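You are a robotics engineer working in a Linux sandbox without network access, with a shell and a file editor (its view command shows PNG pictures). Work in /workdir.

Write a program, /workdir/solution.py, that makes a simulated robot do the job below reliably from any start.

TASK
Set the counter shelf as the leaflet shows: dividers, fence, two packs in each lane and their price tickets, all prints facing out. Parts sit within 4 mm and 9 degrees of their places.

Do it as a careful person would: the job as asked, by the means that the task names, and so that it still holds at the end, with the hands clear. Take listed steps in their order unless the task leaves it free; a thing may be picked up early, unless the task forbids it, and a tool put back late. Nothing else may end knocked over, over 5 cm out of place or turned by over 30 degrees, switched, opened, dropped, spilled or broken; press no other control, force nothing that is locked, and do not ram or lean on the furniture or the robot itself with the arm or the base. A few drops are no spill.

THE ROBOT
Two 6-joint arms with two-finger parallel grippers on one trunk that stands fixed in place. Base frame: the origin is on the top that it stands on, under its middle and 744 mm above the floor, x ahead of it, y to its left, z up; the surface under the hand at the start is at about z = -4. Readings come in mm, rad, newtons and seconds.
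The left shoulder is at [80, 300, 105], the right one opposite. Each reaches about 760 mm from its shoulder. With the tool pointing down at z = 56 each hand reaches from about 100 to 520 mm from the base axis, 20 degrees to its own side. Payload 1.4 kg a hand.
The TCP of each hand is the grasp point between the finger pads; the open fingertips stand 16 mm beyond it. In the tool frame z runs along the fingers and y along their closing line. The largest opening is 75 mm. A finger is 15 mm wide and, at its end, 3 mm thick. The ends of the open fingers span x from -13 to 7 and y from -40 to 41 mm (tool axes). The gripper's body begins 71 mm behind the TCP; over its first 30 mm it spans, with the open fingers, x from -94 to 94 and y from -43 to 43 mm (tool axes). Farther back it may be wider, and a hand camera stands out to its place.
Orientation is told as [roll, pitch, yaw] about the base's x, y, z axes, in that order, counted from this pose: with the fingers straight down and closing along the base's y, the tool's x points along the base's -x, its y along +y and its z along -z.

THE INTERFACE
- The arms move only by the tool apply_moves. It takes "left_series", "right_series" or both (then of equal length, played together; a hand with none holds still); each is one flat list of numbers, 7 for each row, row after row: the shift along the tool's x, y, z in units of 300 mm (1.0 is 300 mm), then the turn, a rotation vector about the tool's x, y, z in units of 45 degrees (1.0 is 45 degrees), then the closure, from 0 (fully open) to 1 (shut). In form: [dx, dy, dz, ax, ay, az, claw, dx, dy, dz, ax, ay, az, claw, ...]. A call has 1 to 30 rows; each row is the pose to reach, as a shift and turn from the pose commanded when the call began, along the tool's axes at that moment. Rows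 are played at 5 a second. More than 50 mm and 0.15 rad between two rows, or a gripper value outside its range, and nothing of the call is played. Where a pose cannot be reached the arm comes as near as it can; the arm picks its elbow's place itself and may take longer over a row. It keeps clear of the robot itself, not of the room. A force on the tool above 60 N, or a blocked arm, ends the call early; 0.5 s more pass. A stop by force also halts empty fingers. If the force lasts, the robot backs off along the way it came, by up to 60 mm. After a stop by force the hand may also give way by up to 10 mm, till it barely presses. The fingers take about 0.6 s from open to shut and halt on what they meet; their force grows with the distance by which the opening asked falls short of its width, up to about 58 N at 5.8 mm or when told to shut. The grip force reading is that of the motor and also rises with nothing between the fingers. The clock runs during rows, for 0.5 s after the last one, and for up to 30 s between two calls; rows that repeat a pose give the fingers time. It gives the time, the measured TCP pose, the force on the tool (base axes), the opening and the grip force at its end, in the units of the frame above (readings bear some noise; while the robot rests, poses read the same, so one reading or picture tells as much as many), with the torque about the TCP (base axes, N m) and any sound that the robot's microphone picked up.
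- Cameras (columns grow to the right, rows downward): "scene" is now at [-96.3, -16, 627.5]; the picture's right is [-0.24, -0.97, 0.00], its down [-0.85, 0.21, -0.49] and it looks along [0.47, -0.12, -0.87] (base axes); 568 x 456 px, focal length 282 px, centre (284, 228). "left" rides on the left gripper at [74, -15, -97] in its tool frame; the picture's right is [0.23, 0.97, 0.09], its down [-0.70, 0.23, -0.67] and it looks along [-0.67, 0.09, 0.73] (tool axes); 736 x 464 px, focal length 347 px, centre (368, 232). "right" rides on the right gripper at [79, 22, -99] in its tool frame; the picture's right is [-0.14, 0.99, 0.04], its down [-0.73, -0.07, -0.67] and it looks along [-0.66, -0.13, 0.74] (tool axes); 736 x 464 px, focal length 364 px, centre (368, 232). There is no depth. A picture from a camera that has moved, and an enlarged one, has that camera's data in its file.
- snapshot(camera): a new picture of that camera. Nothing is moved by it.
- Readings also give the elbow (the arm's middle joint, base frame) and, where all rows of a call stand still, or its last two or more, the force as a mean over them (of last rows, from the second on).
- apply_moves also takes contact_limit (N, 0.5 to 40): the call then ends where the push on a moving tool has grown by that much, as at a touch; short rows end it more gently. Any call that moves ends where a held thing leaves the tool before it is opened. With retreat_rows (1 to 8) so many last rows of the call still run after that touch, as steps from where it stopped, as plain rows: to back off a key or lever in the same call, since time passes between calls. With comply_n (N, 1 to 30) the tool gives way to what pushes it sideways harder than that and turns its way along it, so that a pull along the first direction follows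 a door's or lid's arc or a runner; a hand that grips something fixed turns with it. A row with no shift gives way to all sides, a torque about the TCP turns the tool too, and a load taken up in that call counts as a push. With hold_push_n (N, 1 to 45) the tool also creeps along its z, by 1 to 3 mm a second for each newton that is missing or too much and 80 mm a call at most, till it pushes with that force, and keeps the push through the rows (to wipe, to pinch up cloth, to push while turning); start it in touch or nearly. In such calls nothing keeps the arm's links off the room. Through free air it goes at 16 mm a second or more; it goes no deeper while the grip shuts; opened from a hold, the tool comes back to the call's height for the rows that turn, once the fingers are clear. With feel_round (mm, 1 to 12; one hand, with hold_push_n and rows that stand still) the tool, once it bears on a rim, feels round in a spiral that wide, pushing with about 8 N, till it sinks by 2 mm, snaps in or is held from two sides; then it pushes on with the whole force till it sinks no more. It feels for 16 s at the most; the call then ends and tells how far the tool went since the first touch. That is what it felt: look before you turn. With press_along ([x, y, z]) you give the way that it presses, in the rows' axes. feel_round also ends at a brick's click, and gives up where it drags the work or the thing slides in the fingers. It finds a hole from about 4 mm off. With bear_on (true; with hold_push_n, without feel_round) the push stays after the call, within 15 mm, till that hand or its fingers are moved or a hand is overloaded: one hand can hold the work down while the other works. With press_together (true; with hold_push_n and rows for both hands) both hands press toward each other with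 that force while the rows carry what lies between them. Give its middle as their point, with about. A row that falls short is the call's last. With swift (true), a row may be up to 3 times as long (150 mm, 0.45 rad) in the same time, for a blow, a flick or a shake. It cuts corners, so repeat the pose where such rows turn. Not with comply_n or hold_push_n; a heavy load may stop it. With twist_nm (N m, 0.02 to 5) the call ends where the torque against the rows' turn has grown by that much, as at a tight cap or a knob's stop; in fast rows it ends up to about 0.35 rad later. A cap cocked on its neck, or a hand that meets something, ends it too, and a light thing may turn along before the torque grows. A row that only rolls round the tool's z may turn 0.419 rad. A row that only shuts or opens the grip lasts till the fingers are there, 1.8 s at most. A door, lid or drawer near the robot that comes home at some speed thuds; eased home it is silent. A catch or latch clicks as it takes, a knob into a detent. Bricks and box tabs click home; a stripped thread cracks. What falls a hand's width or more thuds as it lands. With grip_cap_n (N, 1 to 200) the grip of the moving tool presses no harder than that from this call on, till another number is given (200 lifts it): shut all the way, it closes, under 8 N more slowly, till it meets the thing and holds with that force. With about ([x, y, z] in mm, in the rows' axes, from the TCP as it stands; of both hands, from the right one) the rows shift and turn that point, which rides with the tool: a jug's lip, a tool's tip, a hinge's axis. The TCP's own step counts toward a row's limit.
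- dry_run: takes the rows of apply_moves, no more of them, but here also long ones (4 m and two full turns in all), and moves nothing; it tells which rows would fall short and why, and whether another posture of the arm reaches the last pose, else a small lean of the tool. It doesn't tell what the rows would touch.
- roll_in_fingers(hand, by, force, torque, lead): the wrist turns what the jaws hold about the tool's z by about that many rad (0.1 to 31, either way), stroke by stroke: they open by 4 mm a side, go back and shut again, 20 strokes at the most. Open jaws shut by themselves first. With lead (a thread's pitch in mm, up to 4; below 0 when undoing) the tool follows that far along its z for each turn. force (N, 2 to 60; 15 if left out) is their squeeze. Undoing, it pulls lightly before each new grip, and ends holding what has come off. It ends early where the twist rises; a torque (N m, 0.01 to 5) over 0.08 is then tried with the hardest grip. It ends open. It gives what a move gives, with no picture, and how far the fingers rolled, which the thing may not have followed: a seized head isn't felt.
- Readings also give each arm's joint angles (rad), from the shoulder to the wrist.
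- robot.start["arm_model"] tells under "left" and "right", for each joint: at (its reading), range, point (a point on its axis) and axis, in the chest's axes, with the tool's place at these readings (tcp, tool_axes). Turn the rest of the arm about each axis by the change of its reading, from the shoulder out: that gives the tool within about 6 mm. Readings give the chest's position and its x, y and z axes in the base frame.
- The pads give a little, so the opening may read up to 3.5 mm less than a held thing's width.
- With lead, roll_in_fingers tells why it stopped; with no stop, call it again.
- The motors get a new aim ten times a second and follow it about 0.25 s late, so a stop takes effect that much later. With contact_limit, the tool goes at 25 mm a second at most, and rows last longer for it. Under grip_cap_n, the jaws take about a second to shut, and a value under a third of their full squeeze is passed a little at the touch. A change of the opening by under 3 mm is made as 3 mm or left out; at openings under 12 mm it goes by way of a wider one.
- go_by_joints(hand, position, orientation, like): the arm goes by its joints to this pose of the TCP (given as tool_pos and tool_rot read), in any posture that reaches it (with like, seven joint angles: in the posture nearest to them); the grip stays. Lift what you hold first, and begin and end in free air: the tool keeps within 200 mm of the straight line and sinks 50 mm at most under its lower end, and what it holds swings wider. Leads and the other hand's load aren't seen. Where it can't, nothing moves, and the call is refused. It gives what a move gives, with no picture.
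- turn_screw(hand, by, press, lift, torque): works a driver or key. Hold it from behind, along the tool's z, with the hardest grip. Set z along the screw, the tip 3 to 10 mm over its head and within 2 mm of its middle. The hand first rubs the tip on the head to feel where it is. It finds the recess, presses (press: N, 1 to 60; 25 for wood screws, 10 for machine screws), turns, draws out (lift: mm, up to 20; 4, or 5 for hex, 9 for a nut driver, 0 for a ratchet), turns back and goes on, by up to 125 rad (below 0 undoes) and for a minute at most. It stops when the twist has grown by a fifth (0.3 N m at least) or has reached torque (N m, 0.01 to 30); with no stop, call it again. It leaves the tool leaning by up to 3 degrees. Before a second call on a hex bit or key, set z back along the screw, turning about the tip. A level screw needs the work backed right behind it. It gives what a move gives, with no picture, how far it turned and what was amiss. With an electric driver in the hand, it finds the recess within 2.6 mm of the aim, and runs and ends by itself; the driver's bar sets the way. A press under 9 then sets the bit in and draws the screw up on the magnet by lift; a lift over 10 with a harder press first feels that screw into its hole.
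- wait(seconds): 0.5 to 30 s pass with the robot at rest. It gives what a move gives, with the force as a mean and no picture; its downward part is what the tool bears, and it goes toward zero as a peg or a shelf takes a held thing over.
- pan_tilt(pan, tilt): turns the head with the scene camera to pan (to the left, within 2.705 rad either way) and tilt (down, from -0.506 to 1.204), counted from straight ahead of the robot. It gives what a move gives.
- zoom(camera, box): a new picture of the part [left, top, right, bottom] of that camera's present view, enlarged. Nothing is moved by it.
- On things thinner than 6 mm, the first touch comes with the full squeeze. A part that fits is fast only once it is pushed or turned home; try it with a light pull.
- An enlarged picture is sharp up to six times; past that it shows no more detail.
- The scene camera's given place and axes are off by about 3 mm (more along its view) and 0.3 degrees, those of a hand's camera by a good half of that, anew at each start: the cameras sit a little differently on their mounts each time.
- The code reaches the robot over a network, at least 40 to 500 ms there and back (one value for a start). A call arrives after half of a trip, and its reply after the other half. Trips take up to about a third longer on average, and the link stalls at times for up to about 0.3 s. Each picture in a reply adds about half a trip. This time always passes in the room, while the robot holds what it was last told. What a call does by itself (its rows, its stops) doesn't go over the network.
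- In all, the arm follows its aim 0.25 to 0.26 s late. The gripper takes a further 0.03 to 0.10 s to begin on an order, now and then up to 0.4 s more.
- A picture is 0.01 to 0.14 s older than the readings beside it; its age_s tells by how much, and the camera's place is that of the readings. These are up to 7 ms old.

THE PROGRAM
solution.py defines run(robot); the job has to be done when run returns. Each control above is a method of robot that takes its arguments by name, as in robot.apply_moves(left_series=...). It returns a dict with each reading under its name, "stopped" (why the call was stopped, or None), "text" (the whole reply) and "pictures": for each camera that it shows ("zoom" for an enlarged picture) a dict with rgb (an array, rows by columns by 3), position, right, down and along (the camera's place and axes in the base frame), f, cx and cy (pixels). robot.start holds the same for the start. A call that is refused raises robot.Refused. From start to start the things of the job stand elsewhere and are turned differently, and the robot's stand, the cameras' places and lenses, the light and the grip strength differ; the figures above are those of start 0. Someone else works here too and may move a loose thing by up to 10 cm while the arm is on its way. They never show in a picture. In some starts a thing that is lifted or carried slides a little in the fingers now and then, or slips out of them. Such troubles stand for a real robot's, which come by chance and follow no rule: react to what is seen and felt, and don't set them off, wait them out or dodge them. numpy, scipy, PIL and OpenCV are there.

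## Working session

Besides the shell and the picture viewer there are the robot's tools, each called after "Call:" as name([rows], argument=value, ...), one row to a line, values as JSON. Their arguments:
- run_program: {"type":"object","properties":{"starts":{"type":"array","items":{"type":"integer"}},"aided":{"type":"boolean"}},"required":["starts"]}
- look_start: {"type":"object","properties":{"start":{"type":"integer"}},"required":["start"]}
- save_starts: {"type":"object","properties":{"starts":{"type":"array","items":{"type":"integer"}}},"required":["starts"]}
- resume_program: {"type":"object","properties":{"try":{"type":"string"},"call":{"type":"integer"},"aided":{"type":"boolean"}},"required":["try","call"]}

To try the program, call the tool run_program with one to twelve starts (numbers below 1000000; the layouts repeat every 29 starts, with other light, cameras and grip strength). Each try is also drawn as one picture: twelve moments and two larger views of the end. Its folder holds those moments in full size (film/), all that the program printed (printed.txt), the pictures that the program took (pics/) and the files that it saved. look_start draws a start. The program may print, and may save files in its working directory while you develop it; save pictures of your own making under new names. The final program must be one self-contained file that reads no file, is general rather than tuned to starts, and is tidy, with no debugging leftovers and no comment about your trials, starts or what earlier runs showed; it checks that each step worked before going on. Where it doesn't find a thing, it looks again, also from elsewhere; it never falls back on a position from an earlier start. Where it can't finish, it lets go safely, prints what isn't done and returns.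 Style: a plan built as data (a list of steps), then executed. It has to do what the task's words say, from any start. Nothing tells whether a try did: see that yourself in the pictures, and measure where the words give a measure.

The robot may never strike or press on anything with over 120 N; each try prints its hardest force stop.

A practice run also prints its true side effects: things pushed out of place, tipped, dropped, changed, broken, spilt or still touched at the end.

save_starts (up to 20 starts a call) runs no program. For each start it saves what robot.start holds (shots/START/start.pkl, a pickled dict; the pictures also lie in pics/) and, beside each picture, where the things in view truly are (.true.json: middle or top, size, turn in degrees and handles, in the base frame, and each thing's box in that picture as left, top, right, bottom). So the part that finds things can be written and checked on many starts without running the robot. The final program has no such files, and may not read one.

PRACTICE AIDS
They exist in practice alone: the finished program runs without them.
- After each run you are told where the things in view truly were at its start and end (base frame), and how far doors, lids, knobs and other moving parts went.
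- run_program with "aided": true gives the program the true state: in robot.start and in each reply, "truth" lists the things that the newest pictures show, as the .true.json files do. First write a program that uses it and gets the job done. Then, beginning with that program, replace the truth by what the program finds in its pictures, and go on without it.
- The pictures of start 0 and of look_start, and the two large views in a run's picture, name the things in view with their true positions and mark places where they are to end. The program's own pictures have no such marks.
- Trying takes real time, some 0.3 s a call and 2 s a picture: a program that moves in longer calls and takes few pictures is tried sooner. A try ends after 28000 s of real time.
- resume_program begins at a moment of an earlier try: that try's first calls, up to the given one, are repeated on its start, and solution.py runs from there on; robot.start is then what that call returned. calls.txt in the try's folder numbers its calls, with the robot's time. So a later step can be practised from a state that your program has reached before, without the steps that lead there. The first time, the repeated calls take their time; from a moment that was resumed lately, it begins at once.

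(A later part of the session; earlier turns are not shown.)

```bash
cd /workdir; ls; ls runs | tail -30; wc -l src/*.py; cat dev/mkd.sh
```

```text
dev
exp
pics
runs
shots
solution.py
src
start0
v
043_start68
043_start69
043_start70
043_start71
043_start72
043_start87
044_start33
044_start57
044_start62
044_start73
044_start74
044_start75
044_start76
044_start77
044_start79
044_start80
044_start82
044_start86
045_start100
045_start101
045_start102
045_start103
045_start104
045_start105
045_start106
045_start107
045_start108
045_start109
045_start110
045_start111
    18 src/00_head.py
   149 src/10_kin.py
   118 src/20_shapes.py
   151 src/22_things.py
    58 src/24_body.py
   267 src/30_vision.py
   214 src/40_survey.py
   121 src/42_fallen.py
   199 src/45_world.py
   154 src/50_arm.py
   338 src/60_plan.py
   175 src/70_rig.py
   306 src/74_scout.py
   246 src/75_work.py
   158 src/80_job.py
  2672 total
#!/bin/bash
cd /workdir; cat src/*.py exp/dbg.py > solution.py; echo "D.limit=${1:-99}" >> solution.py; python -c "import solution"
```

```bash
cd /workdir; cat src/40_survey.py src/45_world.py
```

```text
# ---------------------------------------------------------------------------
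# Telling things in a picture
# ---------------------------------------------------------------------------
# The world's frame is the scene camera's, scaled so that the table lies at TABLE.
# Each arm finds out through its own camera how that frame lies to its joints.

TABLE = -4.0
CELL = 2.0
GRID = np.stack(np.meshgrid(np.arange(-160, 800, CELL), np.arange(-1040, 840, CELL), indexing="ij"), axis=-1)
# Lowest hue, highest hue and least saturation.
HUES = {"red": (-18, 15.5, 0.45), "orange": (15.5, 35.5, 0.5), "yellow": (35.5, 62, 0.5),
        "blue": (198, 236, 0.38), "green": (95, 175, 0.33)}
# Bands of a face (from and to, in half heights) that are printed on the front and plain on the back.
PRINTED_BANDS = {"pack": ((0.72, 0.86), (-0.07, 0.07)), "ticket": ((0.65, 0.8), (0.5, 0.65))}


def level(z, every=1):
    """The grid's points at this height."""
    return np.insert(GRID[::every, ::every], 2, z, axis=-1)


def has_colour(tint, colour, slack=0.0):
    if colour == "white":
        return (tint[1] < 0.22 + 0.015 * slack) & (tint[2] > 0.3)
    low, high, saturation = HUES[colour]
    return (tint[0] > low - slack) & (tint[0] < high + slack) & (tint[1] > saturation - 0.015 * slack) & (tint[2] > 0.1)


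def paint(view, thing, at, blockers, slack=0.0):
    """How well (0 to 1) the view shows the part's colour at this pose, and the hue that it has there."""
    low = {"pack": -0.85, "fence": -0.2}.get(thing.kind, 0.7)
    lattice = itertools.product(np.linspace(-0.88, 0.88, 12), (-0.8, 0, 0.8) if thing.kind == "pack" else (0,),
                                np.linspace(low, 0.95, 5))
    points = apply(at, np.array(list(lattice)) * thing.half)
    tint = view.tint(points[view.sees(points, blockers)])
    if thing.kind == "divider":
        return np.sum(has_colour(tint, thing.paint, slack)) / max(tint.shape[1], 12), 0.0
    hues = tint[0, has_colour(tint, thing.paint, slack + 4 * (thing.kind == "pack"))]
    return min(1.0, 2 * len(hues) / max(tint.shape[1], 12)), float(np.median(hues)) if len(hues) else 0.0


class Face:
    """The front or the back of a part, whichever is turned to a view."""

    def __init__(self, view, part, blockers):
        self.view, self.part, self.blockers = view, part, blockers.grown(1.0)
        self.eye = apply(inverse(part.at), view.eye)
        self.side = np.sign(self.eye[1])

    def band(self, low, high, rows):
        """The colours along some lines across the face, or None if they are not all in sight."""
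        lines = [[(x, self.side, z) for x in np.linspace(-0.6, 0.6, 40)] for z in np.linspace(low, high, rows)]
        points = apply(self.part.at, np.array(lines) * self.part.half)
        in_sight = abs(unit(self.eye)[1]) > 0.2 and self.view.sees(points.reshape(-1, 3), self.blockers).all()
        return self.view.sample(self.view.pixels(points)) if in_sight else None

    def ink(self, low, high):
        """From -1 for a plain band to 1 for a printed one."""
        rgb = self.band(low, high, 4)
        if rgb is None:
            return 0.0
        detail = np.std(rgb - ndimage.gaussian_filter1d(rgb, 4, axis=1)) / (rgb.mean() + 10)
        return np.clip(math.log(detail / 0.035 + 1e-3), -1, 1)

    def front_evidence(self):
        """Above 0 if the part's front is where its pose has it, below 0 if its back is there."""
        pixels_per_mm = self.view.f * abs(self.eye[1]) / (self.eye @ self.eye)
        return -self.side * min(pixels_per_mm, 2.0) * sum(self.ink(*band) for band in PRINTED_BANDS[self.part.kind])

    def top_evidence(self):
        """Above 0 if the part's top is where its pose has it.

        A pack's front has its lines of print above the middle, and its back has a label below it, as a ticket has.
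        """
        halves = self.band(0.1, 0.62, 22), self.band(-0.62, -0.1, 22)
        if any(half is None for half in halves):
            return 0.0
        if self.part.kind == "ticket":
            upper, lower = (half.min(axis=2).mean() + 10 for half in halves)
            return np.clip(2 * math.log(lower / upper), -1, 1)
        upper, lower = (half.mean(axis=1).std(axis=0).mean() + 1 for half in halves)
        return 1.5 * self.ink(-0.07, 0.07) * np.clip(math.log(upper / lower), -1, 1)


def shadow(body, z, eye=UP * 1e6):
    """The cells of the level z that the eye has in line with these boxes."""
    mask = np.zeros(GRID.shape[:2], np.uint8)
    for corners in body.corners():
        rays = corners - eye
        cells = (eye + rays * (z - eye[2]) / np.minimum(rays[:, 2:], -10.0))[:, :2] - GRID[0, 0]
        cv2.fillConvexPoly(mask, cv2.convexHull(np.rint(cells[:, ::-1] / CELL).astype(np.int32)), 1)
    return mask > 0


def sweep(view, rows, top, z, mask, count, period=math.pi):
    """The likeliest places and turns at height z of a body with these edge rows, its points `top` on the mask."""
    middle, size = top.mean(axis=0), np.ptp(top[:, :2], axis=0) / 2
    fill = np.ones((2 * int(size.min() / CELL / 2) + 3,) * 2)
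    cells = np.argwhere(cv2.morphologyEx(mask.astype(np.uint8), cv2.MORPH_CLOSE, fill))
    rows = rows[np.random.default_rng(0).permutation(len(rows))[:120]]
    padded = np.pad(mask, 80)
    places = (cells + 80) @ (padded.shape[1], 1)
    found = []
    for yaw in np.arange(0, period, 2.5 / size.max()):
        turn = rot_z(yaw)
        steps = np.rint(((top - middle) @ turn.T)[:, :2] / CELL).astype(int) @ (padded.shape[1], 1)
        cover = padded.ravel()[places[:, None] + steps].mean(axis=1)
        spots = np.insert(GRID[0, 0] + CELL * cells[cover > 0.55] - (turn @ middle)[:2], 2, z, axis=1)
        cover = cover[cover > 0.55]
        for some, kept in ((rows[:36], 150), (rows, 60)):
            points = spots[:, None] + some[:, :3] @ turn.T
            pixels = view.pixels(points)
            tangents = view.pixels(points + some[:, 3:6] @ turn.T) - pixels
            merit = cover * view.nearness(pixels, tangents, 3.5).mean(axis=1)
            best = np.argsort(-merit)[:kept]
            spots, cover, merit = spots[best], cover[best], merit[best]
        found.append(np.column_stack([spots, np.full(len(spots), yaw), merit]))
    found = np.vstack(found)
    found = found[np.argsort(-found[:, 4])]
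    phase = found[:, 3] * 2 * math.pi / period
    marks = np.column_stack([found[:, :2], 0.4 * size.max() * np.cos(phase), 0.4 * size.max() * np.sin(phase)])
    return [pose(each[:3], rot_z(each[3])) for each in found[apart(marks, 10.0, count)]]


def header_guesses(view, shelf, scale):
    """Poses of the shelf that go with the green band of its header."""
    points = level(TABLE + (SHELF_TOP - 2) * scale)
    mask = ndimage.binary_dilation(has_colour(view.tint(points), "green") & view.shows(points))
    top = np.array([(x, 66.8, SHELF_TOP) for x in np.linspace(-135, 135, 16)]) * scale
    return sweep(view, shelf.shape.lines(scale), top, TABLE, mask, 3, 2 * math.pi)


def find_shelf(view, shelf):
    """The fit of the shelf, its size included, or None."""
    guesses = [(at, scale) for scale in (0.93, 0.97, 1.01, 1.05, 1.09) for at in header_guesses(view, shelf, scale)]
    loose = freedom((4, 4, 0), (0, 0, 0.02), 0.02)
    fit = max((Fit([view], shelf.shape, at, scale, loose).search(700, 2) for at, scale in guesses),
              key=lambda each: each.support, default=None)
    fit = fit and Fit([view], shelf.shape, fit.at, fit.scale, 0.4 * loose).search(700, 2)
    return fit if fit and fit.support > 0.6 else None


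def find_leaflet(view, overview, shelf):
    """The leaflet behind the shelf, and the lanes' colours from left to right as its fourth picture has them."""
    leaflet, upright = Thing("leaflet"), rot_z(-math.pi / 2) @ rot_x(-LEAFLET_LEAN)
    fits = []
    for x, y in itertools.product((130, 180, 230), range(-210, 211, 70)):
        rough = Fit([overview], leaflet.shape, pose(shelf.at[:3, 3] + (x, y, LEAFLET_FOOT), upright), 1.0,
                    freedom((25, 30, 0), (0, 0, 0.13), 0.04), blockers=shelf.body()).search(700, 2)
        fits.append(Fit([view], leaflet.shape, rough.at, rough.scale, freedom((5, 5, 0), (0, 0, 0.015), 0.015),
                        blockers=shelf.body()).search(700, 2))
    patches = np.array([[(x + a, 0, z + b) for a in range(-5, 6) for b in range(-4, 5)]
                        for x, z in ((127, 214), (145.5, 213), (164, 209), (183, 207))])
    for fit in sorted(fits, key=lambda each: (0.5 - each.support) * each.seen):
        hues, saturations, _ = np.median(view.tint(apply(fit.at, fit.scale * patches)), axis=2)
        if fit.support > 0.6 and saturations.min() > 0.15 and np.diff(np.sort(hues)).min() > 8:
            leaflet.at, leaflet.scale = fit.at, fit.scale
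            return leaflet, [COLOURS[rank] for rank in np.argsort(np.argsort(hues))]
    return None, None


def find_walls(view, leaflet, blockers):
    """Walls along the table's far and right edges: the clearest long lines behind and beside the leaflet."""
    best = (0.0,)
    for yaw in yaw_of(leaflet.at) + np.arange(-0.16, 0.161, 0.01):
        frame, merit, edges = pose(leaflet.at[:3, 3], rot_z(yaw)), 0.0, []
        for axis, across, along in ((0, np.arange(380, 800, 4), np.arange(-500, 100, 15)),
                                    (1, np.arange(60, 400, 4), np.arange(-600, 550, 15))):
            flat = np.stack(np.meshgrid(across, along, indexing="ij")[::1 - 2 * axis], axis=-1)
            points = apply(frame, np.insert(flat, 2, 0, axis=-1))
            seen = view.sees(points.reshape(-1, 3), blockers).reshape(flat.shape[:2])
            shade = np.log(view.sample(view.pixels(points)) + 10)
            steps = np.minimum(np.linalg.norm(shade[3:] - shade[:-3], axis=2), 0.2) * (seen[3:] & seen[:-3])
            merit += steps.mean(axis=1).max()
            edges.append(across[steps.mean(axis=1).argmax()] + 6)
        best = max(best, (merit, *edges, frame), key=lambda each: each[0])
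    _, right, far, frame = best
    return boxes([(right, right + 500), (-2000, 2000), (-100, 1500)],
                 [(-2000, 2000), (far, far + 500), (-100, 1500)]).placed(frame)


def find_parts(view, thing, foot, known, region):
    """The merits, hues and poses of parts like this one that stand at the height `foot` in this region."""
    half, blockers = thing.half, bodies(known)
    z = foot + 2 * half[2]
    points = level(z)
    tint = view.tint(points)
    rows = thing.shape.lines(thing.scale)
    if thing.kind == "divider":
        mask = (tint[1] < 0.2) & (tint[2] > 0.7) & (tint[2] > ndimage.uniform_filter(tint[2], 7) + 0.04)
    else:
        mask = has_colour(tint, thing.paint, 4 * (thing.kind == "pack"))
        mask &= tint[2] > 0.45 * (thing.kind == "ticket")
    mask &= view.shows(points) & region
    if thing.kind == "pack":
        taller = blockers[blockers.corners()[:, :, 2].max(axis=1) > z + 20]
        mask |= shadow(taller, z, view.eye) & ndimage.maximum_filter(ndimage.minimum_filter(mask, 3), 11)
    else:
        bulky = [other for other in known if other.kind not in ("divider", "fence", "ticket")]
        mask = ndimage.binary_dilation(mask)
        mask &= (thing.kind == "fence") | ~shadow(bodies(bulky).grown(2) + view.blockers, z, view.eye)
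        rows = rows[rows[:, 2] > -0.2 * half[2]]
    top = np.array([(x, y, 0) for x in np.sin(np.linspace(-1.3, 1.3, 10)) for y in (-1, 1)]) * (half - 3).clip(0)
    loose, out = freedom((3, 3, 0.5), (0, 0, 2 / half[0])), []
    for at in sweep(view, rows, top, foot + half[2], mask & ~shadow(blockers.grown(3), z), 24):
        fit = Fit([view], thing.shape, at, thing.scale, loose, blockers=blockers).refine((4, 3, 3))
        if fit.support * paint(view, thing, fit.at, blockers)[0] > 0.3:
            fit = max(fit, Fit([view], thing.shape, fit.at, thing.scale, 2 * loose, blockers=blockers).search(320, 2),
                      key=lambda each: each.support)
            share, hue = paint(view, thing, fit.at, blockers)
            out.append((fit.support * share * min(1.0, 0.55 + fit.seen / len(thing.shape.lines(1))), hue, fit.at))
    return out


# ---------------------------------------------------------------------------
# What is known of the table
# ---------------------------------------------------------------------------

# The least merit of a find, and between which distances from the shelf it is looked for.
SOUGHT = {"pack": (0.6, 0, 700), "sign": (0.25, 320, 800), "fence": (0.45, 0, 500), "divider": (0.55, 0, 480),
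          "ticket": (0.55, 0, 500)}
CLUTTER_CELLS, CLUTTER_HEIGHT, RACK_LENGTH = 10, 45.0, 130.0


class World:
    """The things of the job, and where the table is free."""

    def __init__(self):
        self.shelf, self.leaflet, self.sign, self.lanes = Thing("shelf"), Thing("leaflet"), Thing("sign"), None
        self.parts = [Thing("divider") for _ in range(3)] + [Thing("fence")]
        self.parts += [Thing(kind, colour) for kind in ("pack", "pack", "ticket") for colour in COLOURS]
        self.walls = self.clutter = Boxes()
        self.bare, self.taken, self.racks = (np.zeros(GRID.shape[:2], bool) for _ in range(3))

    @property
    def known(self):
        return [thing for thing in (self.shelf, self.leaflet, self.sign, *self.parts) if thing.at is not None]

    @property
    def missing(self):
        return [part for part in self.parts if part.at is None]

    @property
    def loose(self):
        return [part for part in self.parts if part.at is not None and part.seat is None]

    @property
    def seated(self):
        return [part for part in self.parts if part.seat is not None]

    @property
    def loose_plates(self):
        return [part for part in self.loose if part.kind != "pack"]

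    def scenery(self, things):
        """The edges of these things as one shape, with all known things to hide them."""
        rows, count = [], 0
        for thing in things:
            rows.append(thing.shape.placed_rows(thing.at, thing.scale))
            rows[-1][:, 12] += count * (rows[-1][:, 12] >= 0)
            count += len(thing.shape.body)
        return Shape(bodies(things) + bodies(self.known, things), np.vstack(rows))

    def balance(self, view):
        """Set the view's white by the table."""
        points = level(TABLE, 10)[10:32, 25:80].reshape(-1, 3)
        view.balance(points[view.sees(points, bodies(self.parts))])
        return view

    def move_shelf(self, at):
        self.shelf.at = at
        for part in self.seated:
            part.at = at @ part.seat

    def seat_of(self, at):
        """This pose in the shelf's frame, or None if it lies outside the shelf."""
        seat = inverse(self.shelf.at) @ at
        return seat if np.all(np.abs(seat[:2, 3]) < self.shelf.half[:2]) else None

    def put(self, part, at):
        """Note where a part rests; with None, that it is in a hand or lost."""
        part.last, part.at, part.seat = part.at, at, None if at is None else self.seat_of(at)

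    def lose(self, part):
        """Note that a part is not where it was thought to be."""
        part.not_at.append(part.at)
        self.put(part, None)

    def is_taken(self, part, at):
        """Whether the middle of this pose lies in another part of the same kind."""
        fellows = bodies((other for other in self.parts if other.kind == part.kind), [part])
        return Boxes(at[:3, 3], np.eye(3), (0, 0, 0)).clearance(fellows, 6)[0] < 5

    def free_poses(self, part, rest, shunned):
        """Poses in which the part can rest so on bare table, each with the space that is left round it."""
        half = np.abs(rest) @ part.half
        free = ndimage.binary_closing(self.bare, iterations=2) & ~self.taken
        free &= ~shadow(bodies(self.known, [part]) + self.clutter + shunned, TABLE)
        space = CELL * ndimage.distance_transform_edt(free)
        spots, out = GRID[::8, ::8][space[::8, ::8] > 10], []
        outline = np.array([(x, y, 0) for x in np.linspace(-1, 1, 9) for y in (-1, 1)]) * half
        for turn in map(rot_z, np.arange(12) * math.pi / 6):
            cells = (spots[:, None] + (outline @ turn.T)[:, :2] - GRID[0, 0]) / CELL
            left = ndimage.map_coordinates(space, cells.transpose(2, 0, 1), order=0).min(axis=1)
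            good, left, chosen = spots[left > 10], left[left > 10], set()
            stretch = [np.abs(np.linalg.norm(good - base[:2], axis=1) - 300) for base in ARM_BASE.values()]
            for awkward in (*stretch, np.maximum(*stretch)):
                order = np.argsort(awkward / 100 + 25 / left)
                chosen.update(order[apart(good[order], 60, 8)])
            out += [(pose((*good[k], TABLE + half[2]), turn @ rest), left[k]) for k in chosen]
        return out

    def take_in_fixtures(self, view, overview):
        """Find the shelf, the leaflet and the walls, as far as they are not known."""
        if not self.lanes:
            fit = find_shelf(view, self.shelf)
            if fit:
                self.move_shelf(fit.at)
                for thing in (self.shelf, *self.parts):
                    thing.scale = fit.scale
        if self.shelf.at is not None and not self.lanes:
            leaflet, self.lanes = find_leaflet(view, overview, self.shelf)
            if leaflet:
                self.leaflet = leaflet
                self.walls = find_walls(overview, leaflet, bodies(self.known))

    def take_in_parts(self, view):
        """Find in this view what is missing, and note which way the parts face and where the table is bare."""
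        wanted, distance = self.missing, np.linalg.norm(GRID - self.shelf.at[:2, 3], axis=-1)
        for kind, (least, near, far) in SOUGHT.items():
            region = ~shadow(self.walls, TABLE) & (distance >= near) & (distance < far)
            self.seek(view, kind, least, region)
            fellows = [plate for plate in self.loose_plates if plate.kind == kind]
            self.seek(view, kind, least, shadow(bodies(fellows).grown(90), TABLE) if fellows else region)
        self.note_facing(view, wanted)
        self.note_table(view)

    def take_in_fallen(self, part, at):
        """Note a part that was found with any face up."""
        if at[2, 2] < -0.7:
            at = at @ HEADSTAND
        if np.linalg.norm(lean_of(at)) < 0.08:
            at = pose(at[:3, 3], rot_of(lean_of(at)) @ at[:3, :3])
        self.put(part, at)
        self.taken &= self.racks | ~shadow(part.body().grown(30), TABLE)
        self.note_clutter()

    def seek(self, view, kind, least, region):
        """Give the best finds in this region to the missing things of one kind."""
        wanted = [each for each in (self.sign, *self.parts) if each.kind == kind and each.at is None]
        foot = TABLE + RACK_FLOOR * self.shelf.scale * (kind != "pack")
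        finds = [(*find, colour) for colour, thing in {each.colour: each for each in wanted}.items()
                 for find in find_parts(view, thing, foot, self.known, region)]
        for merit, hue, at, colour in sorted(finds, key=lambda find: -find[0]):
            thing = next((each for each in wanted if each.colour == colour and each.at is None), None)
            if thing and merit - 0.25 * self.doubts(thing, at) > least and self.could_be(thing, at, hue):
                for plate in self.loose_plates if kind == "pack" else ():
                    if plate.body().clearance(thing.body(at), 9)[0] < 1:
                        plate.at = plate.hue = None
                thing.at, thing.hue, thing.front = at, hue, 0.0

    def doubts(self, thing, at):
        """How much speaks against a find: that it was wrong before, or that it isn't in the rack of its kind."""
        strays = any(plate.kind == thing.kind and gap(plate.at, at)[0] > RACK_LENGTH for plate in self.loose_plates)
        return strays + sum(gap(wrong, at)[0] < 10 for wrong in thing.not_at)

    def could_be(self, thing, at, hue):
        """Whether there is room for the thing here, and its hue goes with those of its kind."""
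        for other in self.parts:
            if thing.colour and other.kind == thing.kind and other.hue is not None:
                order = np.sign(COLOURS.index(thing.colour) - COLOURS.index(other.colour))
                if order * (hue - other.hue) < 6 if order else abs(hue - other.hue) > 9:
                    return False
        others = bodies(self.known, self.loose_plates if thing.kind == "pack" else ())
        return thing.body(at).clearance(others + self.walls, 9)[0] > (4 if thing.kind == "divider" else -4)

    def note_facing(self, view, parts):
        """Weigh the print that the view shows on these parts, and turn their poses to match it."""
        for part in parts:
            if part.kind in PRINTED_BANDS and part.at is not None:
                blockers = bodies(self.known, [part])
                part.top += Face(view, part, blockers).top_evidence()
                if part.top < 0:
                    self.put(part, part.at @ HEADSTAND)
                    part.top, part.front = -part.top, 0.0
                part.front += Face(view, part, blockers).front_evidence()
                if part.front < 0:
                    self.put(part, part.at @ HALF_TURN)
                    part.front = -part.front

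    def note_table(self, view):
        """Note where the view shows bare table, and where something unknown."""
        points = level(TABLE + 10)
        hidden = shadow(bodies(self.known).grown(6) + view.blockers, TABLE + 10, view.eye)
        seen = view.shows(points) & ~hidden & ~shadow(self.walls.grown(25), TABLE) & (GRID[..., 0] > 40)
        seen &= np.linalg.norm(GRID - view.eye[:2], axis=-1) < 1.6 * view.eye[2]
        _, saturation, brightness = view.tint(points)
        self.taken |= seen & ndimage.binary_opening((saturation > 0.3) | (brightness < 0.3))
        self.bare |= seen & (saturation < 0.2) & (ndimage.morphological_gradient(brightness, 2) < 0.1)
        self.bare |= shadow(bodies(part for part in self.parts if part.kind == "pack").grown(8), TABLE)
        self.racks |= shadow(bodies(self.loose_plates).grown(60), TABLE)
        self.note_clutter()

    def note_clutter(self):
        """Stand boxes wherever something unknown is on the table."""
        tiles = [mask.reshape(-1, CLUTTER_CELLS, mask.shape[1] // CLUTTER_CELLS, CLUTTER_CELLS).mean(axis=(1, 3))
                 for mask in (self.taken, self.racks)]
        side = CELL * CLUTTER_CELLS
        self.clutter = joined(boxes([(x, x + side), (y, y + side), (TABLE, TABLE + height)]) for (x, y), height in zip(
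            GRID[::CLUTTER_CELLS, ::CLUTTER_CELLS][tiles[0] > 0.1],
            np.where(tiles[1] > 0, RACK_TOP * self.shelf.scale, CLUTTER_HEIGHT)[tiles[0] > 0.1]))
```

```bash
cd /workdir; cat src/74_scout.py src/75_work.py src/80_job.py
```

```text
# ---------------------------------------------------------------------------
# Going about and looking round
# ---------------------------------------------------------------------------

ENOUGH_SIGHTINGS, SURE = 5, 0.7
# The share of a part's edges that must show for it to be taken as seen, and for no wider search to be needed.
SUPPORT = {"pack": (0.6, 0.7), "ticket": (0.55, 0.65), "fence": (0.45, 0.75), "divider": (0.3, 0.5)}


class Scout:
    """Moves the arms through free air, and keeps what is known of the table up to date."""

    def __init__(self, robot):
        self.rig, self.world = Rig(robot), World()
        self.random = np.random.default_rng(0)
        self.unseen = np.ones(GRID[::10, ::10].shape[:2])
        self.given_up = []  # the parts that the last survey didn't find

    def go(self, arm, goal, margin=24.0):
        """Take one arm to a posture; the other one is parked first."""
        for other in self.rig.arms:
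            if other is not arm and goal is not PARKED and way_length([other.q, PARKED]) > 40:
                self.go(other, PARKED)
        route = Room(self.world, arm).route(arm.q, goal, arm.opening, arm.load(), margin)
        if route is None:
            raise Setback(f"the {arm.hand} arm finds no free way")
        self.rig.travel(arm, route)

    def arrive(self, arm, goal):
        """Go to a posture among the things. If the shelf looks amiss from there, make way for the scene camera."""
        self.go(arm, goal)
        self.watch_shelf()
        shelf, blockers = self.world.shelf, bodies(self.world.parts) + arm.load().placed(arm.tool()).grown(2.5)
        fit = Fit([self.look(arm)], shelf.shape, shelf.at, shelf.scale, freedom((1, 1, 1)), blockers=blockers).refine()
        if fit.seen > 100 and fit.support < 0.5:
            self.park()
            self.watch_shelf()
            self.go(arm, goal)

    def park(self):
        for arm in self.rig.arms:
            self.go(arm, PARKED)

    def line(self, arm, goal, pivot, step):
        """Postures on the straight way of the tool to a pose. Out of reach, it leans about the pivot (tool frame)."""
        start, postures = arm.tool(), []
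        distance, angle = gap(start, goal)
        for share in np.linspace(0, 1, 2 + int(max(distance, 150 * angle) / step))[1:]:
            tool = between(start @ pose(pivot), goal @ pose(pivot), share)
            postures.append(arm.reach_leaning(tool @ pose(-pivot), tool[:3, 3], 0.4, 0.03))
        if any(q is None for q in postures):
            raise Setback(f"the {arm.hand} arm can't reach")
        return postures

    def survey(self):
        """Find whatever is missing: with the scene camera, and then with the hands' cameras."""
        world = self.world
        self.park()
        for aside in (PARKED, STRETCHED):
            if aside is PARKED or world.missing:
                for arm in self.rig.arms:
                    self.rig.travel(arm, [arm.q, aside])
                view = world.balance(self.rig.sharp_overview())
                world.take_in_fixtures(view, self.rig.overview())
                if world.lanes:
                    self.take_in(view, 0.1)
        for arm in self.rig.arms:
            self.rig.travel(arm, [arm.q, PARKED])
        if not world.lanes:
            raise Setback("the shelf or its leaflet is not to be seen")
        for _ in range(6):
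            if world.missing:
                self.search()
        self.given_up = world.missing

    def take_in(self, view, left):
        """Find parts in a view; so much is left of the chance that more are where it has looked."""
        self.world.take_in_parts(view)
        points = level(TABLE + 40, 10)
        self.unseen[view.sees(points.reshape(-1, 3), bodies(self.world.known)).reshape(self.unseen.shape)] *= left

    def search(self):
        """Look with a hand's camera where a missing part is likeliest to be."""
        world, points = self.world, level(TABLE + 40, 10)
        weights = self.unseen * np.exp(-(np.linalg.norm(points - world.shelf.at[:3, 3], axis=-1) / 330) ** 2)
        if any(part.kind != "pack" for part in world.missing):
            weights *= 1 + 30 * world.racks[::10, ::10]
        weights[shadow(bodies((world.shelf, world.leaflet)) + world.walls, TABLE)[::10, ::10]] = 0
        weights[points[..., 0] < -60] = 0
        points, weights = points[weights > 0.02 * weights.max()], weights[weights > 0.02 * weights.max()]
        blockers = bodies(world.known)

        def merit(view):
            return weights @ (view.sees(points, blockers, 30) & (np.linalg.norm(points - view.eye, axis=1) < 420))

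        self.take_in(self.look(self.go_to_lookout(merit)), 0.05)

    def hunt(self, part):
        """Look for a lost part round where it was last, and see to the things that it may have pushed."""
        world, last = self.world, part.last
        spot = np.array([*last[:2, 3], TABLE + 20])
        part.last, part.front, part.top = None, 0.0, 0.0
        self.park()
        views = [world.balance(self.rig.close_view(Boxes(spot, np.eye(3), (BOUNCE, BOUNCE, 20))))]
        at = self.track_down(part, last, spot, views)
        if at is not None:
            world.take_in_fallen(part, at)
        for other in world.loose:
            if gap(other.at, pose(spot))[0] < BOUNCE:
                self.refit(other, views, 1.5)
        for view in views:
            world.note_facing(view, [part])

    def track_down(self, part, last, spot, views):
        """Add views from more and more sides, till they show the part at its last pose or two finds agree."""
        known, finds = self.world.known, []
        for _ in range(5):
            around = self.random.normal(spot, (80, 80, 0), (60, 3))
            views.append(self.look_anew(part.body(finds).grown(8).corners()[0] if finds else around, views))
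            stayed = Fit(views, part.shape, last, part.scale, tumbling(part, last, 1.5), blockers=bodies(known))
            if part.shape.faint and stayed.search(500, 2).support > 0.65 and stayed.seen > 200:
                return stayed.at
            merit, at = find_anyhow(views, part, known, spot, [last, *finds])
            if merit > (0.55 if part.shape.faint else 0.42) and finds and gap(finds[0], at)[0] < 6:
                return at
            finds = [at] if merit > 0.3 else []
        return None

    def look_anew(self, points, views):
        """A hand's view of these points, from a side from which the earlier views haven't shown them."""
        blockers = bodies(self.world.known)
        earlier = [(unit(view.eye - points), view.sees(points, blockers)) for view in views]

        def merit(view):
            sights = view.eye - points
            news = np.prod([np.where(seen, np.linalg.norm(unit(sights) - sight, axis=1).clip(max=0.8), 1)
                            for sight, seen in earlier], axis=0)
            return np.mean(view.sees(points, blockers, 40) * news / np.linalg.norm(sights, axis=1))

        return self.look(self.go_to_lookout(merit))

    def view_from(self, arm, q):
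        """What the hand's camera would have in view in this posture."""
        return View(self.rig.pictures[arm.hand], arm.camera(q), POLE + fingers_body(arm.opening).placed(arm.tool(q)))

    def lookouts(self, arm, merit):
        """Postures with the hand well above everything, the best first, each with its merit."""
        postures = self.random.uniform((-2, -0.6, 0.9, 0.7, -0.5, -1.9), (2, 0.7, 1.9, 1.45, 0.5, 1.9), (1200, 6))
        out = [(merit(q), q) for q, tool in zip(postures, map(arm.tool, postures))
               if 180 < tool[2, 3] < 280 and tool[2, 2] < -0.6]
        room, margin = Room(self.world, arm), 35 if arm.sightings else 59
        return ((value, q) for value, q in sorted(out, key=lambda each: -each[0])
                if np.all(room.gaps([q], arm.opening, arm.load()) >= (30, margin, margin - 3, 40, 10)))

    def go_to_lookout(self, merit):
        """Take the arm that can have the best view to where it has it. Returns that arm."""
        def best_of(arm):
            return *next(self.lookouts(arm, lambda q: merit(self.view_from(arm, q))), (-1, READY)), arm

        _, q, arm = max(map(best_of, self.rig.arms), key=lambda each: each[0])
        self.calibrate(arm)
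        self.go(arm, q)
        return arm

    def calibrate(self, arm):
        """Let an arm learn where it truly is, by looking at the known things from varied postures."""
        points = self.world.scenery(self.world.known).rows[::12, :3]

        def merit(q):
            view = self.view_from(arm, q)
            return np.sum(view.shows(points, 50) / np.linalg.norm(points - view.eye, axis=1).clip(330) ** 2)

        for _ in range(3 * ENOUGH_SIGHTINGS):
            sightings = arm.sightings
            if sightings >= ENOUGH_SIGHTINGS:
                return
            good = [q for _, q in itertools.islice(self.lookouts(arm, merit), 1 + 10 * sightings)] or [READY]
            self.go(arm, max(good, key=arm.doubt), 30 if sightings else 50)
            self.watch_shelf()
            self.look(arm)
            if arm.sightings == sightings < 3:
                arm.forget()
        raise Setback(f"the {arm.hand} arm can't tell where it is")

    def look(self, arm):
        """The hand's view, set right by the known things in it."""
        view, world = self.rig.hand_view(arm), self.world
        things = [thing for thing in world.known if arm.sightings < ENOUGH_SIGHTINGS or thing is not world.leaflet]
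        arm.locate(view, world.scenery(things), 1.5)
        return world.balance(view)

    def look_at_shelf(self, arm):
        """The hand's view, set right by the shelf above all."""
        view, world = self.look(arm), self.world
        slotted = [part for part in world.seated if part.kind != "pack"]
        if arm.locate(view, world.scenery([world.shelf, *slotted]), 0.3) is False:
            raise Setback("the hand's camera doesn't find the shelf")
        return view

    def watch_shelf(self):
        """Follow the shelf with the scene camera, whose view is returned."""
        world, shelf, before = self.world, self.world.shelf, self.world.shelf.at
        blockers = bodies(world.parts) + joined(arm.load().placed(arm.tool()) for arm in self.rig.arms)

        def fit_from(at, spread):
            return Fit([view], shelf.shape, at, shelf.scale, spread * freedom((1, 1, 0), (0, 0, 0.005)),
                       blockers=blockers.grown(1.5)).search(500, 2)

        view = self.rig.close_view(shelf.body().grown(10))
        fit = fit_from(before, 2)
        if fit.seen > 150 and fit.support < 0.65:
            view = world.balance(self.rig.close_view(shelf.body().grown(90)))
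            guesses = [before @ pose((x, 0, 0)) for x in (0, -LANE_PITCH, LANE_PITCH)]
            fit = max((fit_from(at, 4) for at in guesses + header_guesses(view, shelf, shelf.scale)),
                      key=lambda each: (each.support - 0.3) * each.seen)
            if fit.support < 0.5:
                raise Setback("the scene camera doesn't find the shelf")
        if fit.seen > 150:
            world.move_shelf(fit.at)
        distance, angle = gap(before, shelf.at)
        if distance + 140 * angle > 5:
            raise Setback("the shelf has been moved")
        return view

    def watch_loose_parts(self):
        """Note as missing the coloured parts that the scene camera no longer sees where they stood."""
        view = self.world.balance(self.rig.overview())
        for part in self.world.loose:
            blockers = bodies(self.world.known, [part])
            if (part.kind == "pack" and view.sees(part.body().corners()[0, 1::2], blockers).all()
                    and paint(view, part, part.at, blockers, 6)[0] < 0.5):
                self.world.put(part, None)

    def scene_view_of(self, part, at):
        return self.world.balance(self.rig.close_view(part.body(at).grown(70)))

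    def refit(self, part, views, spread, guesses=()):
        """Correct a resting part's pose by these views. Returns whether they show it there; None if they can't."""
        blockers, guesses, (least, ample) = bodies(self.world.known, [part]), guesses or [part.at], SUPPORT[part.kind]
        rise = 0.3 + spread / 2 * (part.seat is None)
        standing = freedom((spread, spread, rise), (0.005, 0.005, spread / 2 / part.half[0]))

        def fit_from(at, width):
            loose = tumbling(part, at, 0.7 * spread) if np.linalg.norm(lean_of(at)) > 0.06 else standing
            found = Fit(views, part.shape, at, part.scale, loose * (width, width, 1, 1, 1, width), blockers=blockers)
            found.search(800 * width, 3).support -= 0.04 * (width - 1)
            return found

        fits = [fit_from(at, 1) for at in guesses]
        if max(fit.support for fit in fits) < ample:
            fits += [fit_from(at, 3) for guess in guesses for at in part.ways_to_rest(guess)]
        fit = max(fits, key=lambda each: each.merit - self.world.is_taken(part, each.at))
        if fit.verdict is None:
            return None
        shaded = part.shape.faint and part.seat is not None  # white takes on the colour of the packs beside it
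        coloured = shaded or any(paint(view, part, fit.at, blockers, 6)[0] > 0.5 for view in views)
        if fit.support < least or not coloured:
            return False
        self.world.put(part, fit.at)
        return True

    def look_closer(self, part, spread, guesses=()):
        """Look from elsewhere at a part that the last views didn't show. If it isn't there, it counts as lost."""
        views = [self.inspect(part), self.scene_view_of(part, part.at)]
        if self.refit(part, views, spread, guesses) is False:
            self.world.put(part, None)
            raise Setback(f"the {part} didn't stay where it was put")
        return views

    def inspect(self, part):
        """A hand's view from where one of the part's faces is seen best."""
        corners = apply(part.at, SIGNS[1::2] * part.half * (1, 1, 0.3 if part.top > SURE else -0.6))
        blockers = bodies(self.world.known, [part])

        def merit(view):
            eye = apply(inverse(part.at), view.eye)
            return view.sees(corners, blockers, 40).mean() ** 3 * abs(eye[1]) / (eye @ eye)

        return self.look(self.go_to_lookout(merit))

    def check_facing(self, part):
        """Make sure which side of a part is its front, and which its top."""
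        for _ in range(4):
            unsure = [each for each in self.world.loose
                      if each.kind in PRINTED_BANDS and min(each.front, each.top) < SURE]
            if part in unsure:
                view = self.inspect(part)
                self.world.note_facing(view, [each for each in unsure if self.refit(each, [view], 1.5)])

    def review(self):
        """Measure anew where the parts in the shelf are, from above and with the scene camera."""
        world, shelf = self.world, self.world.shelf
        points, blockers = apply(shelf.at, shelf.shape.rows[::12, :3] * shelf.scale), bodies(world.known).grown(-1)
< truncated lines 296-375 >
... self.line(arm, shifted(part.at @ aim, shift), FINGERTIP, 4))
                self.find_again(1.5)
                off = np.abs((inverse(arm.tool()) @ shifted(part.at @ aim, shift))[:3, 3]) / (3, across, 2.5)
                if off.max() < 1:
                    break
            if off.max() > 3:
                raise Setback(f"the fingers don't get round the {part}")
        self.close_on_part()
        tool = arm.tool()
        self.rig.settle(arm, self.line(arm, shifted(tool, move.source.entry), self.foot, 3))
        self.rig.follow(arm, self.line(arm, shifted(tool, move.source.hover), self.foot, 8))
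        self.way_out = None

    def close_on_part(self):
        """The fingers bring the part into their middle plane, and leave it as it lies in that plane."""
        arm, part, planned = self.move.arm, self.move.part, inverse(self.move.grip.tool)
        seen = inverse(arm.tool()) @ part.at
        if part.kind == "pack":
            self.open_to(self.move.grip.width + 3)  # from close by, the fingers meet the carton softly
        self.open_to(0)
        self.world.put(part, None)
        if not self.fingers_hold():
            self.open_at(self.move.source)
            raise Setback(f"the fingers missed the {part}")
        swing = vector_of(seen[:3, :3] @ planned[:3, :3].T)[1]
        self.rig.load(arm, part, pose(seen[:3, 3] * (1, 0, 1), rot_y(swing) @ planned[:3, :3]))

    @property
    def foot(self):
        """The middle of the held part's underside, in the tool's frame."""
        return apply(self.move.arm.held(), -UP * self.move.part.half[2])

    def views_at(self, site):
        """The hand's view and the scene camera's view of a site."""
        if site.seat is None:
            return [self.look(self.move.arm), self.scene_view_of(self.move.part, site.at)]
        scene = self.world.balance(self.watch_shelf())
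        return [self.look_at_shelf(self.move.arm), scene]

    def check_hold(self, views=None):
        """Measure where the held part is."""
        arm = self.move.arm
        verdicts = arm.watch_part(*(views or self.views_at(self.move.target)), bodies(self.world.known))
        if not self.fingers_hold() or (False in verdicts and True not in verdicts):
            raise Setback(f"the {arm.part} is not seen in the fingers")

    def show_part(self):
        """Hold the part up to the scene camera, and measure there how it sits in the fingers."""
        arm, part, scene = self.move.arm, self.move.part, View(self.rig.pictures["scene"], blockers=POLE)
        outline = apply(arm.held(), part.shape.lines(part.scale)[::4, :3])

        def merit(q):
            tool = arm.tool(q)
            body = arm_body(arm.hand, q) + gripper_body(arm.opening, arm.mount[:3, 3]).placed(tool)
            squareness = abs(unit(scene.eye - tool[:3, 3]) @ tool[:3, 1])
            return scene.sees(apply(tool, outline), body, 20).mean() * min(squareness, 0.6)

        self.go(arm, next(self.lookouts(arm, merit), (0, READY))[1])
        self.check_hold([self.look(arm), self.scene_view_of(part, arm.tool() @ arm.held())])

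    def goal(self, shift):
        """The pose of the tool that has the held part so far from its target."""
        site = self.move.target
        at = site.at if site.seat is None else self.world.shelf.at @ site.seat
        return shifted(at @ inverse(self.move.arm.held()), shift)

    def misses(self, shift):
        """How far each corner of the held part's foot is off this goal: along, across and up."""
        arm = self.move.arm
        corners = apply(arm.held(), SIGNS[::2] * arm.part.half)
        return (apply(arm.tool(), corners) - apply(self.goal(shift), corners)) @ self.move.target.at[:3, :3]

    def glide_to(self, shift):
        """Bring the held part so far from its target. Returns how far above that the hand stays."""
        return self.rig.glide(self.move.arm, self.line(self.move.arm, self.goal(shift), self.foot, 2.5))[2]

    def line_up(self, aside):
        """Bring the held part over its entry, till the cameras show it there."""
        arm, site = self.move.arm, self.move.target
        for _ in range(4):
            self.rig.settle(arm, self.line(arm, self.goal(site.entry + aside), self.foot, 4))
            self.check_hold()
            if np.all(np.abs(self.misses(site.entry + aside)) < ((1.3, 1.0, 4) if site.slotted else (2, 2, 5))):
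                break
        self.way_out = site.entry

    def lower(self, aside, *depths):
        """Lower the held part till it bears, to each of these depths below its target in turn."""
        start = self.move.target.entry[2]
        for height in (*np.linspace(start, -depths[0], 2 + int(start / 11))[1:-1], *np.negative(depths)):
            lag = self.glide_to(height * UP + aside)
            if lag > 6 or (self.move.target.slotted and height + lag < 1.5):
                break
        return height + lag

    def push_into_slot(self, aside):
        self.lower(aside, 1, 4)
        self.check_hold()
        return self.misses(0 * UP)[:, 2].max() < SLIDES_HOME[self.move.part.kind]

    def stand_on_table(self, aside):
        height = self.lower(aside, 1, 5, 9, 13)
        self.glide_to(height * UP + aside)
        return height < 10

    def stand_in_lane(self, aside):
        if self.lower(aside, -2) > 7:
            return False
        shift = aside + 2 * UP
        for _ in range(2):
            self.check_hold()
            for _ in range(5):
                off = self.move.target.at[:3, :3] @ self.misses(1.2 * UP).mean(axis=0)
                if np.linalg.norm(off[:2]) < 1 and off[2] < 2:
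                    break
                shift = shift - 0.4 * off.clip(-2, 2)
                self.glide_to(shift)
        return np.all(np.abs(self.misses(0 * UP).mean(axis=0)) < (2, 2, 4.5))

    def set_down(self, aside):
        """Bring the held part from its entry to rest. Returns whether it got there."""
        site = self.move.target
        if site.seat is None:
            return self.stand_on_table(aside)
        return self.push_into_slot(aside) if site.slotted else self.stand_in_lane(aside)

    def leave(self, move):
        """Carry the held part to the move's target, set it down there, let go and see that it stays."""
        site, self.move = move.target, move
        self.arrive(move.arm, self.postures(site)[3])
        self.check_hold()
        for aside in AIMS @ site.at[:3, :3].T:
            self.line_up(aside)
            if self.set_down(aside):
                return self.let_go()
        raise Setback(f"the {move.part} doesn't go into its place")

    def let_go(self):
        """Open the fingers, draw them out, and see that the part has stayed."""
        world, arm, part, site = self.world, self.move.arm, self.move.part, self.move.target
        tool, spread = arm.tool(), 0.7 if site.slotted else 1.5
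        meant, left = self.goal(0 * UP) @ arm.held(), tool @ arm.held()
        self.open_at(site)
        self.rig.unload(arm)
        world.put(part, meant)
        guesses = [meant] + site.slotted * part.ways_to_rest(left)[:1]
        self.way_out = None
        self.rig.glide(arm, self.line(arm, shifted(tool, site.way_out(self.move.grip)), FINGERTIP, 3))
        views = self.views_at(site)
        if not any(self.refit(part, some, spread, guesses) for some in (views, views[:1])):
            views = self.look_closer(part, spread, guesses)
        world.note_facing(views[0], [part])

    def lay_down(self):
        """Lower the held part till it bears on whatever is below, let go and withdraw."""
        arm = self.move.arm
        tool, part = arm.tool(), arm.part
        for depth in np.arange(10, tool[2, 3] - TABLE, 10):
            if self.rig.glide(arm, self.line(arm, shifted(tool, -UP * depth), FINGERTIP, 3))[2] > 6:
                break
        part.last = arm.tool() @ arm.held()
        self.open_to(self.move.grip.width + LEAST_PLAY)
        self.rig.unload(arm)
        self.rig.glide(arm, self.line(arm, shifted(arm.tool(), UP * 45), FINGERTIP, 3))

    def back_off(self):
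        """After a setback, see whether the part is still held, and draw the hand out from among the things."""
        if self.move is None:
            return
        arm, way, self.way_out = self.move.arm, self.way_out, None
        self.move.part.failed_grips.append(self.move.grip)
        if arm.part and not self.fingers_hold():
            print(f"The {arm.part} has slipped out of the fingers.")
            arm.part.last = arm.tool() @ arm.held()
            self.rig.unload(arm)
        with suppress(Setback):
            if way is not None:
                self.rig.glide(arm, self.line(arm, shifted(arm.tool(), way), FINGERTIP, 3))


# ---------------------------------------------------------------------------
# The plan
# ---------------------------------------------------------------------------

# How far off its place a part may seem: distance and angle, with room for the cameras' errors.
TOLERANCE = (3.0, math.radians(6))
MOST_TURNS = 5
# What may end an action early: a setback, or a picture that leaves too little to reckon with.
MISHAPS = (Setback, ValueError, IndexError, cv2.error)


@dataclass(eq=False)
class Step:
    """One part to be put at (x, y) of the shelf, turned by yaw."""
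    stage: str
    kind: str
    colour: str
    x: float
    y: float
    yaw: float = 0.0
    turns: int = 0  # how often it has been worked at

    def __str__(self):
        return f"{self.colour or ''} {self.kind}".strip()

    def seat(self, part):
        """The part's pose in the shelf's frame."""
        return pose(np.array([self.x, self.y, SEAT_LEVEL]) * part.scale + UP * part.half[2], rot_z(self.yaw))

    def met_by(self, part, tolerance=TOLERANCE):
        return str(part) == str(self) and part.seat is not None and any(
            np.all(np.less(gap(part.seat @ turn, self.seat(part)), tolerance)) for turn in part.likenesses)

    def claims(self, part):
        """Whether the part is roughly at this step's place."""
        return self.met_by(part, (12.0, math.radians(30)))

    def is_done(self, world):
        return any(map(self.met_by, world.parts))


def build_plan(lanes):
    """The leaflet's steps. In each row the low packs go first, so that the fingers find room beside the others."""
    lane_x = {colour: (lane - 1.5) * LANE_PITCH for lane, colour in enumerate(lanes)}
    plan = [Step("dividers", "divider", None, x, DIVIDER_Y, math.pi / 2) for x in (-LANE_PITCH, 0, LANE_PITCH)]
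    plan += [Step("fence", "fence", None, 0, FENCE_Y)]
    for stage, y in (("back row", BACK_ROW_Y), ("front row", FRONT_ROW_Y)):
        plan += [Step(stage, "pack", colour, lane_x[colour], y) for colour in sorted(lanes, key=PACK_HEIGHT.get)]
    return plan + [Step("tickets", "ticket", colour, lane_x[colour], TICKET_Y) for colour in lanes]


def advance(worker, step, plan):
    """Make one move toward the step's end."""
    world, arms = worker.world, worker.rig.arms
    worker.watch_shelf()
    if worker.is_holding:
        worker.show_part()
        move = choose_move(world, arms, [worker.move.part], step.seat(worker.move.part), worker.move)
        if move is None:
            raise Setback(f"no way is found to set the {step} down")
        return worker.leave(move)
    worker.watch_loose_parts()
    for part in world.missing:
        if part.last is not None:
            worker.hunt(part)
    parts = [part for part in world.parts
             if str(part) == str(step) and not any(other.claims(part) for other in plan if other is not step)]
    if all(part.at is None for part in parts) or world.missing != worker.given_up:
        worker.survey()
    parts = [part for part in parts if part.at is not None]
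    if not parts:
        raise Setback(f"no {step} is to be seen")
    for part in parts:
        worker.check_facing(part)
    move = choose_next_move(world, arms, parts, step.seat(parts[0]))
    if move is None:
        raise Setback(f"no way is found to bring the {step} to its place")
    if move.arm.sightings < ENOUGH_SIGHTINGS:
        return worker.calibrate(move.arm)
    worker.take(move)
    worker.watch_shelf()
    return worker.leave(move)


def put_aside(worker):
    """Stand the held part on a free spot of the table."""
    move = choose_way_aside(worker.world, worker.move.part, worker.move.present_hold(worker.world))
    if move is None:
        raise Setback(f"no spot is found for the {worker.move.part}")
    worker.leave(move)


def attempt(worker, action, *arguments):
    """Do an action; if it meets a setback, tell of it and free the hand. Returns whether it went through."""
    try:
        action(worker, *arguments)
    except MISHAPS as mishap:
        print(f"Setback: {mishap}.")
        worker.back_off()
        return False
    return True


def insist(worker, action):
    """Attempt an action till it goes through, three times at the most."""
    return any(attempt(worker, action) for _ in range(3))


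def persist(worker, is_done, action, *arguments):
    """Repeat an action till its end is reached, or it has met too many setbacks. Returns whether it is reached."""
    setbacks = 0
    for _ in range(12):
        if is_done() or setbacks >= 5:
            break
        setbacks += not attempt(worker, action, *arguments)
    return is_done()


def work_at(worker, step, plan):
    """Give a step one turn. Returns whether the hands are free afterwards."""
    step.turns += 1
    persist(worker, lambda: step.is_done(worker.world), advance, step, plan)
    return any(persist(worker, lambda: not worker.is_holding, action) for action in (put_aside, Worker.lay_down))


def carry_out(worker, steps, plan):
    """Do these steps and check them; what is amiss gets another turn. Returns whether the hands are free."""
    for _ in range(3):
        due = [step for step in steps if step.turns < MOST_TURNS and not step.is_done(worker.world)]
        if not due:
            break
        if not all(work_at(worker, step, plan) for step in due):
            return False
        insist(worker, Worker.review)
    return True


def run(robot):
    """Read the leaflet, build the plan from it, and carry that out stage by stage."""
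    worker = Worker(robot)
    world = worker.world
    for arm in worker.rig.arms:
        with suppress(Setback):
            worker.rig.wake(arm)
    if not persist(worker, lambda: world.lanes, Worker.survey):
        print("Not done: the shelf and its leaflet were not found, so nothing was moved.")
        return
    plan = build_plan(world.lanes)
    begun = []
    for _, stage in itertools.groupby(plan, key=lambda step: step.stage):
        begun += stage
        if not carry_out(worker, begun, plan):
            break
    insist(worker, Worker.park)
    undone = [f"{step} ({step.stage})" for step in plan if not step.is_done(world)]
    print(f"Not done: {', '.join(undone)}." if undone else "The shelf is set as the leaflet shows.")
```

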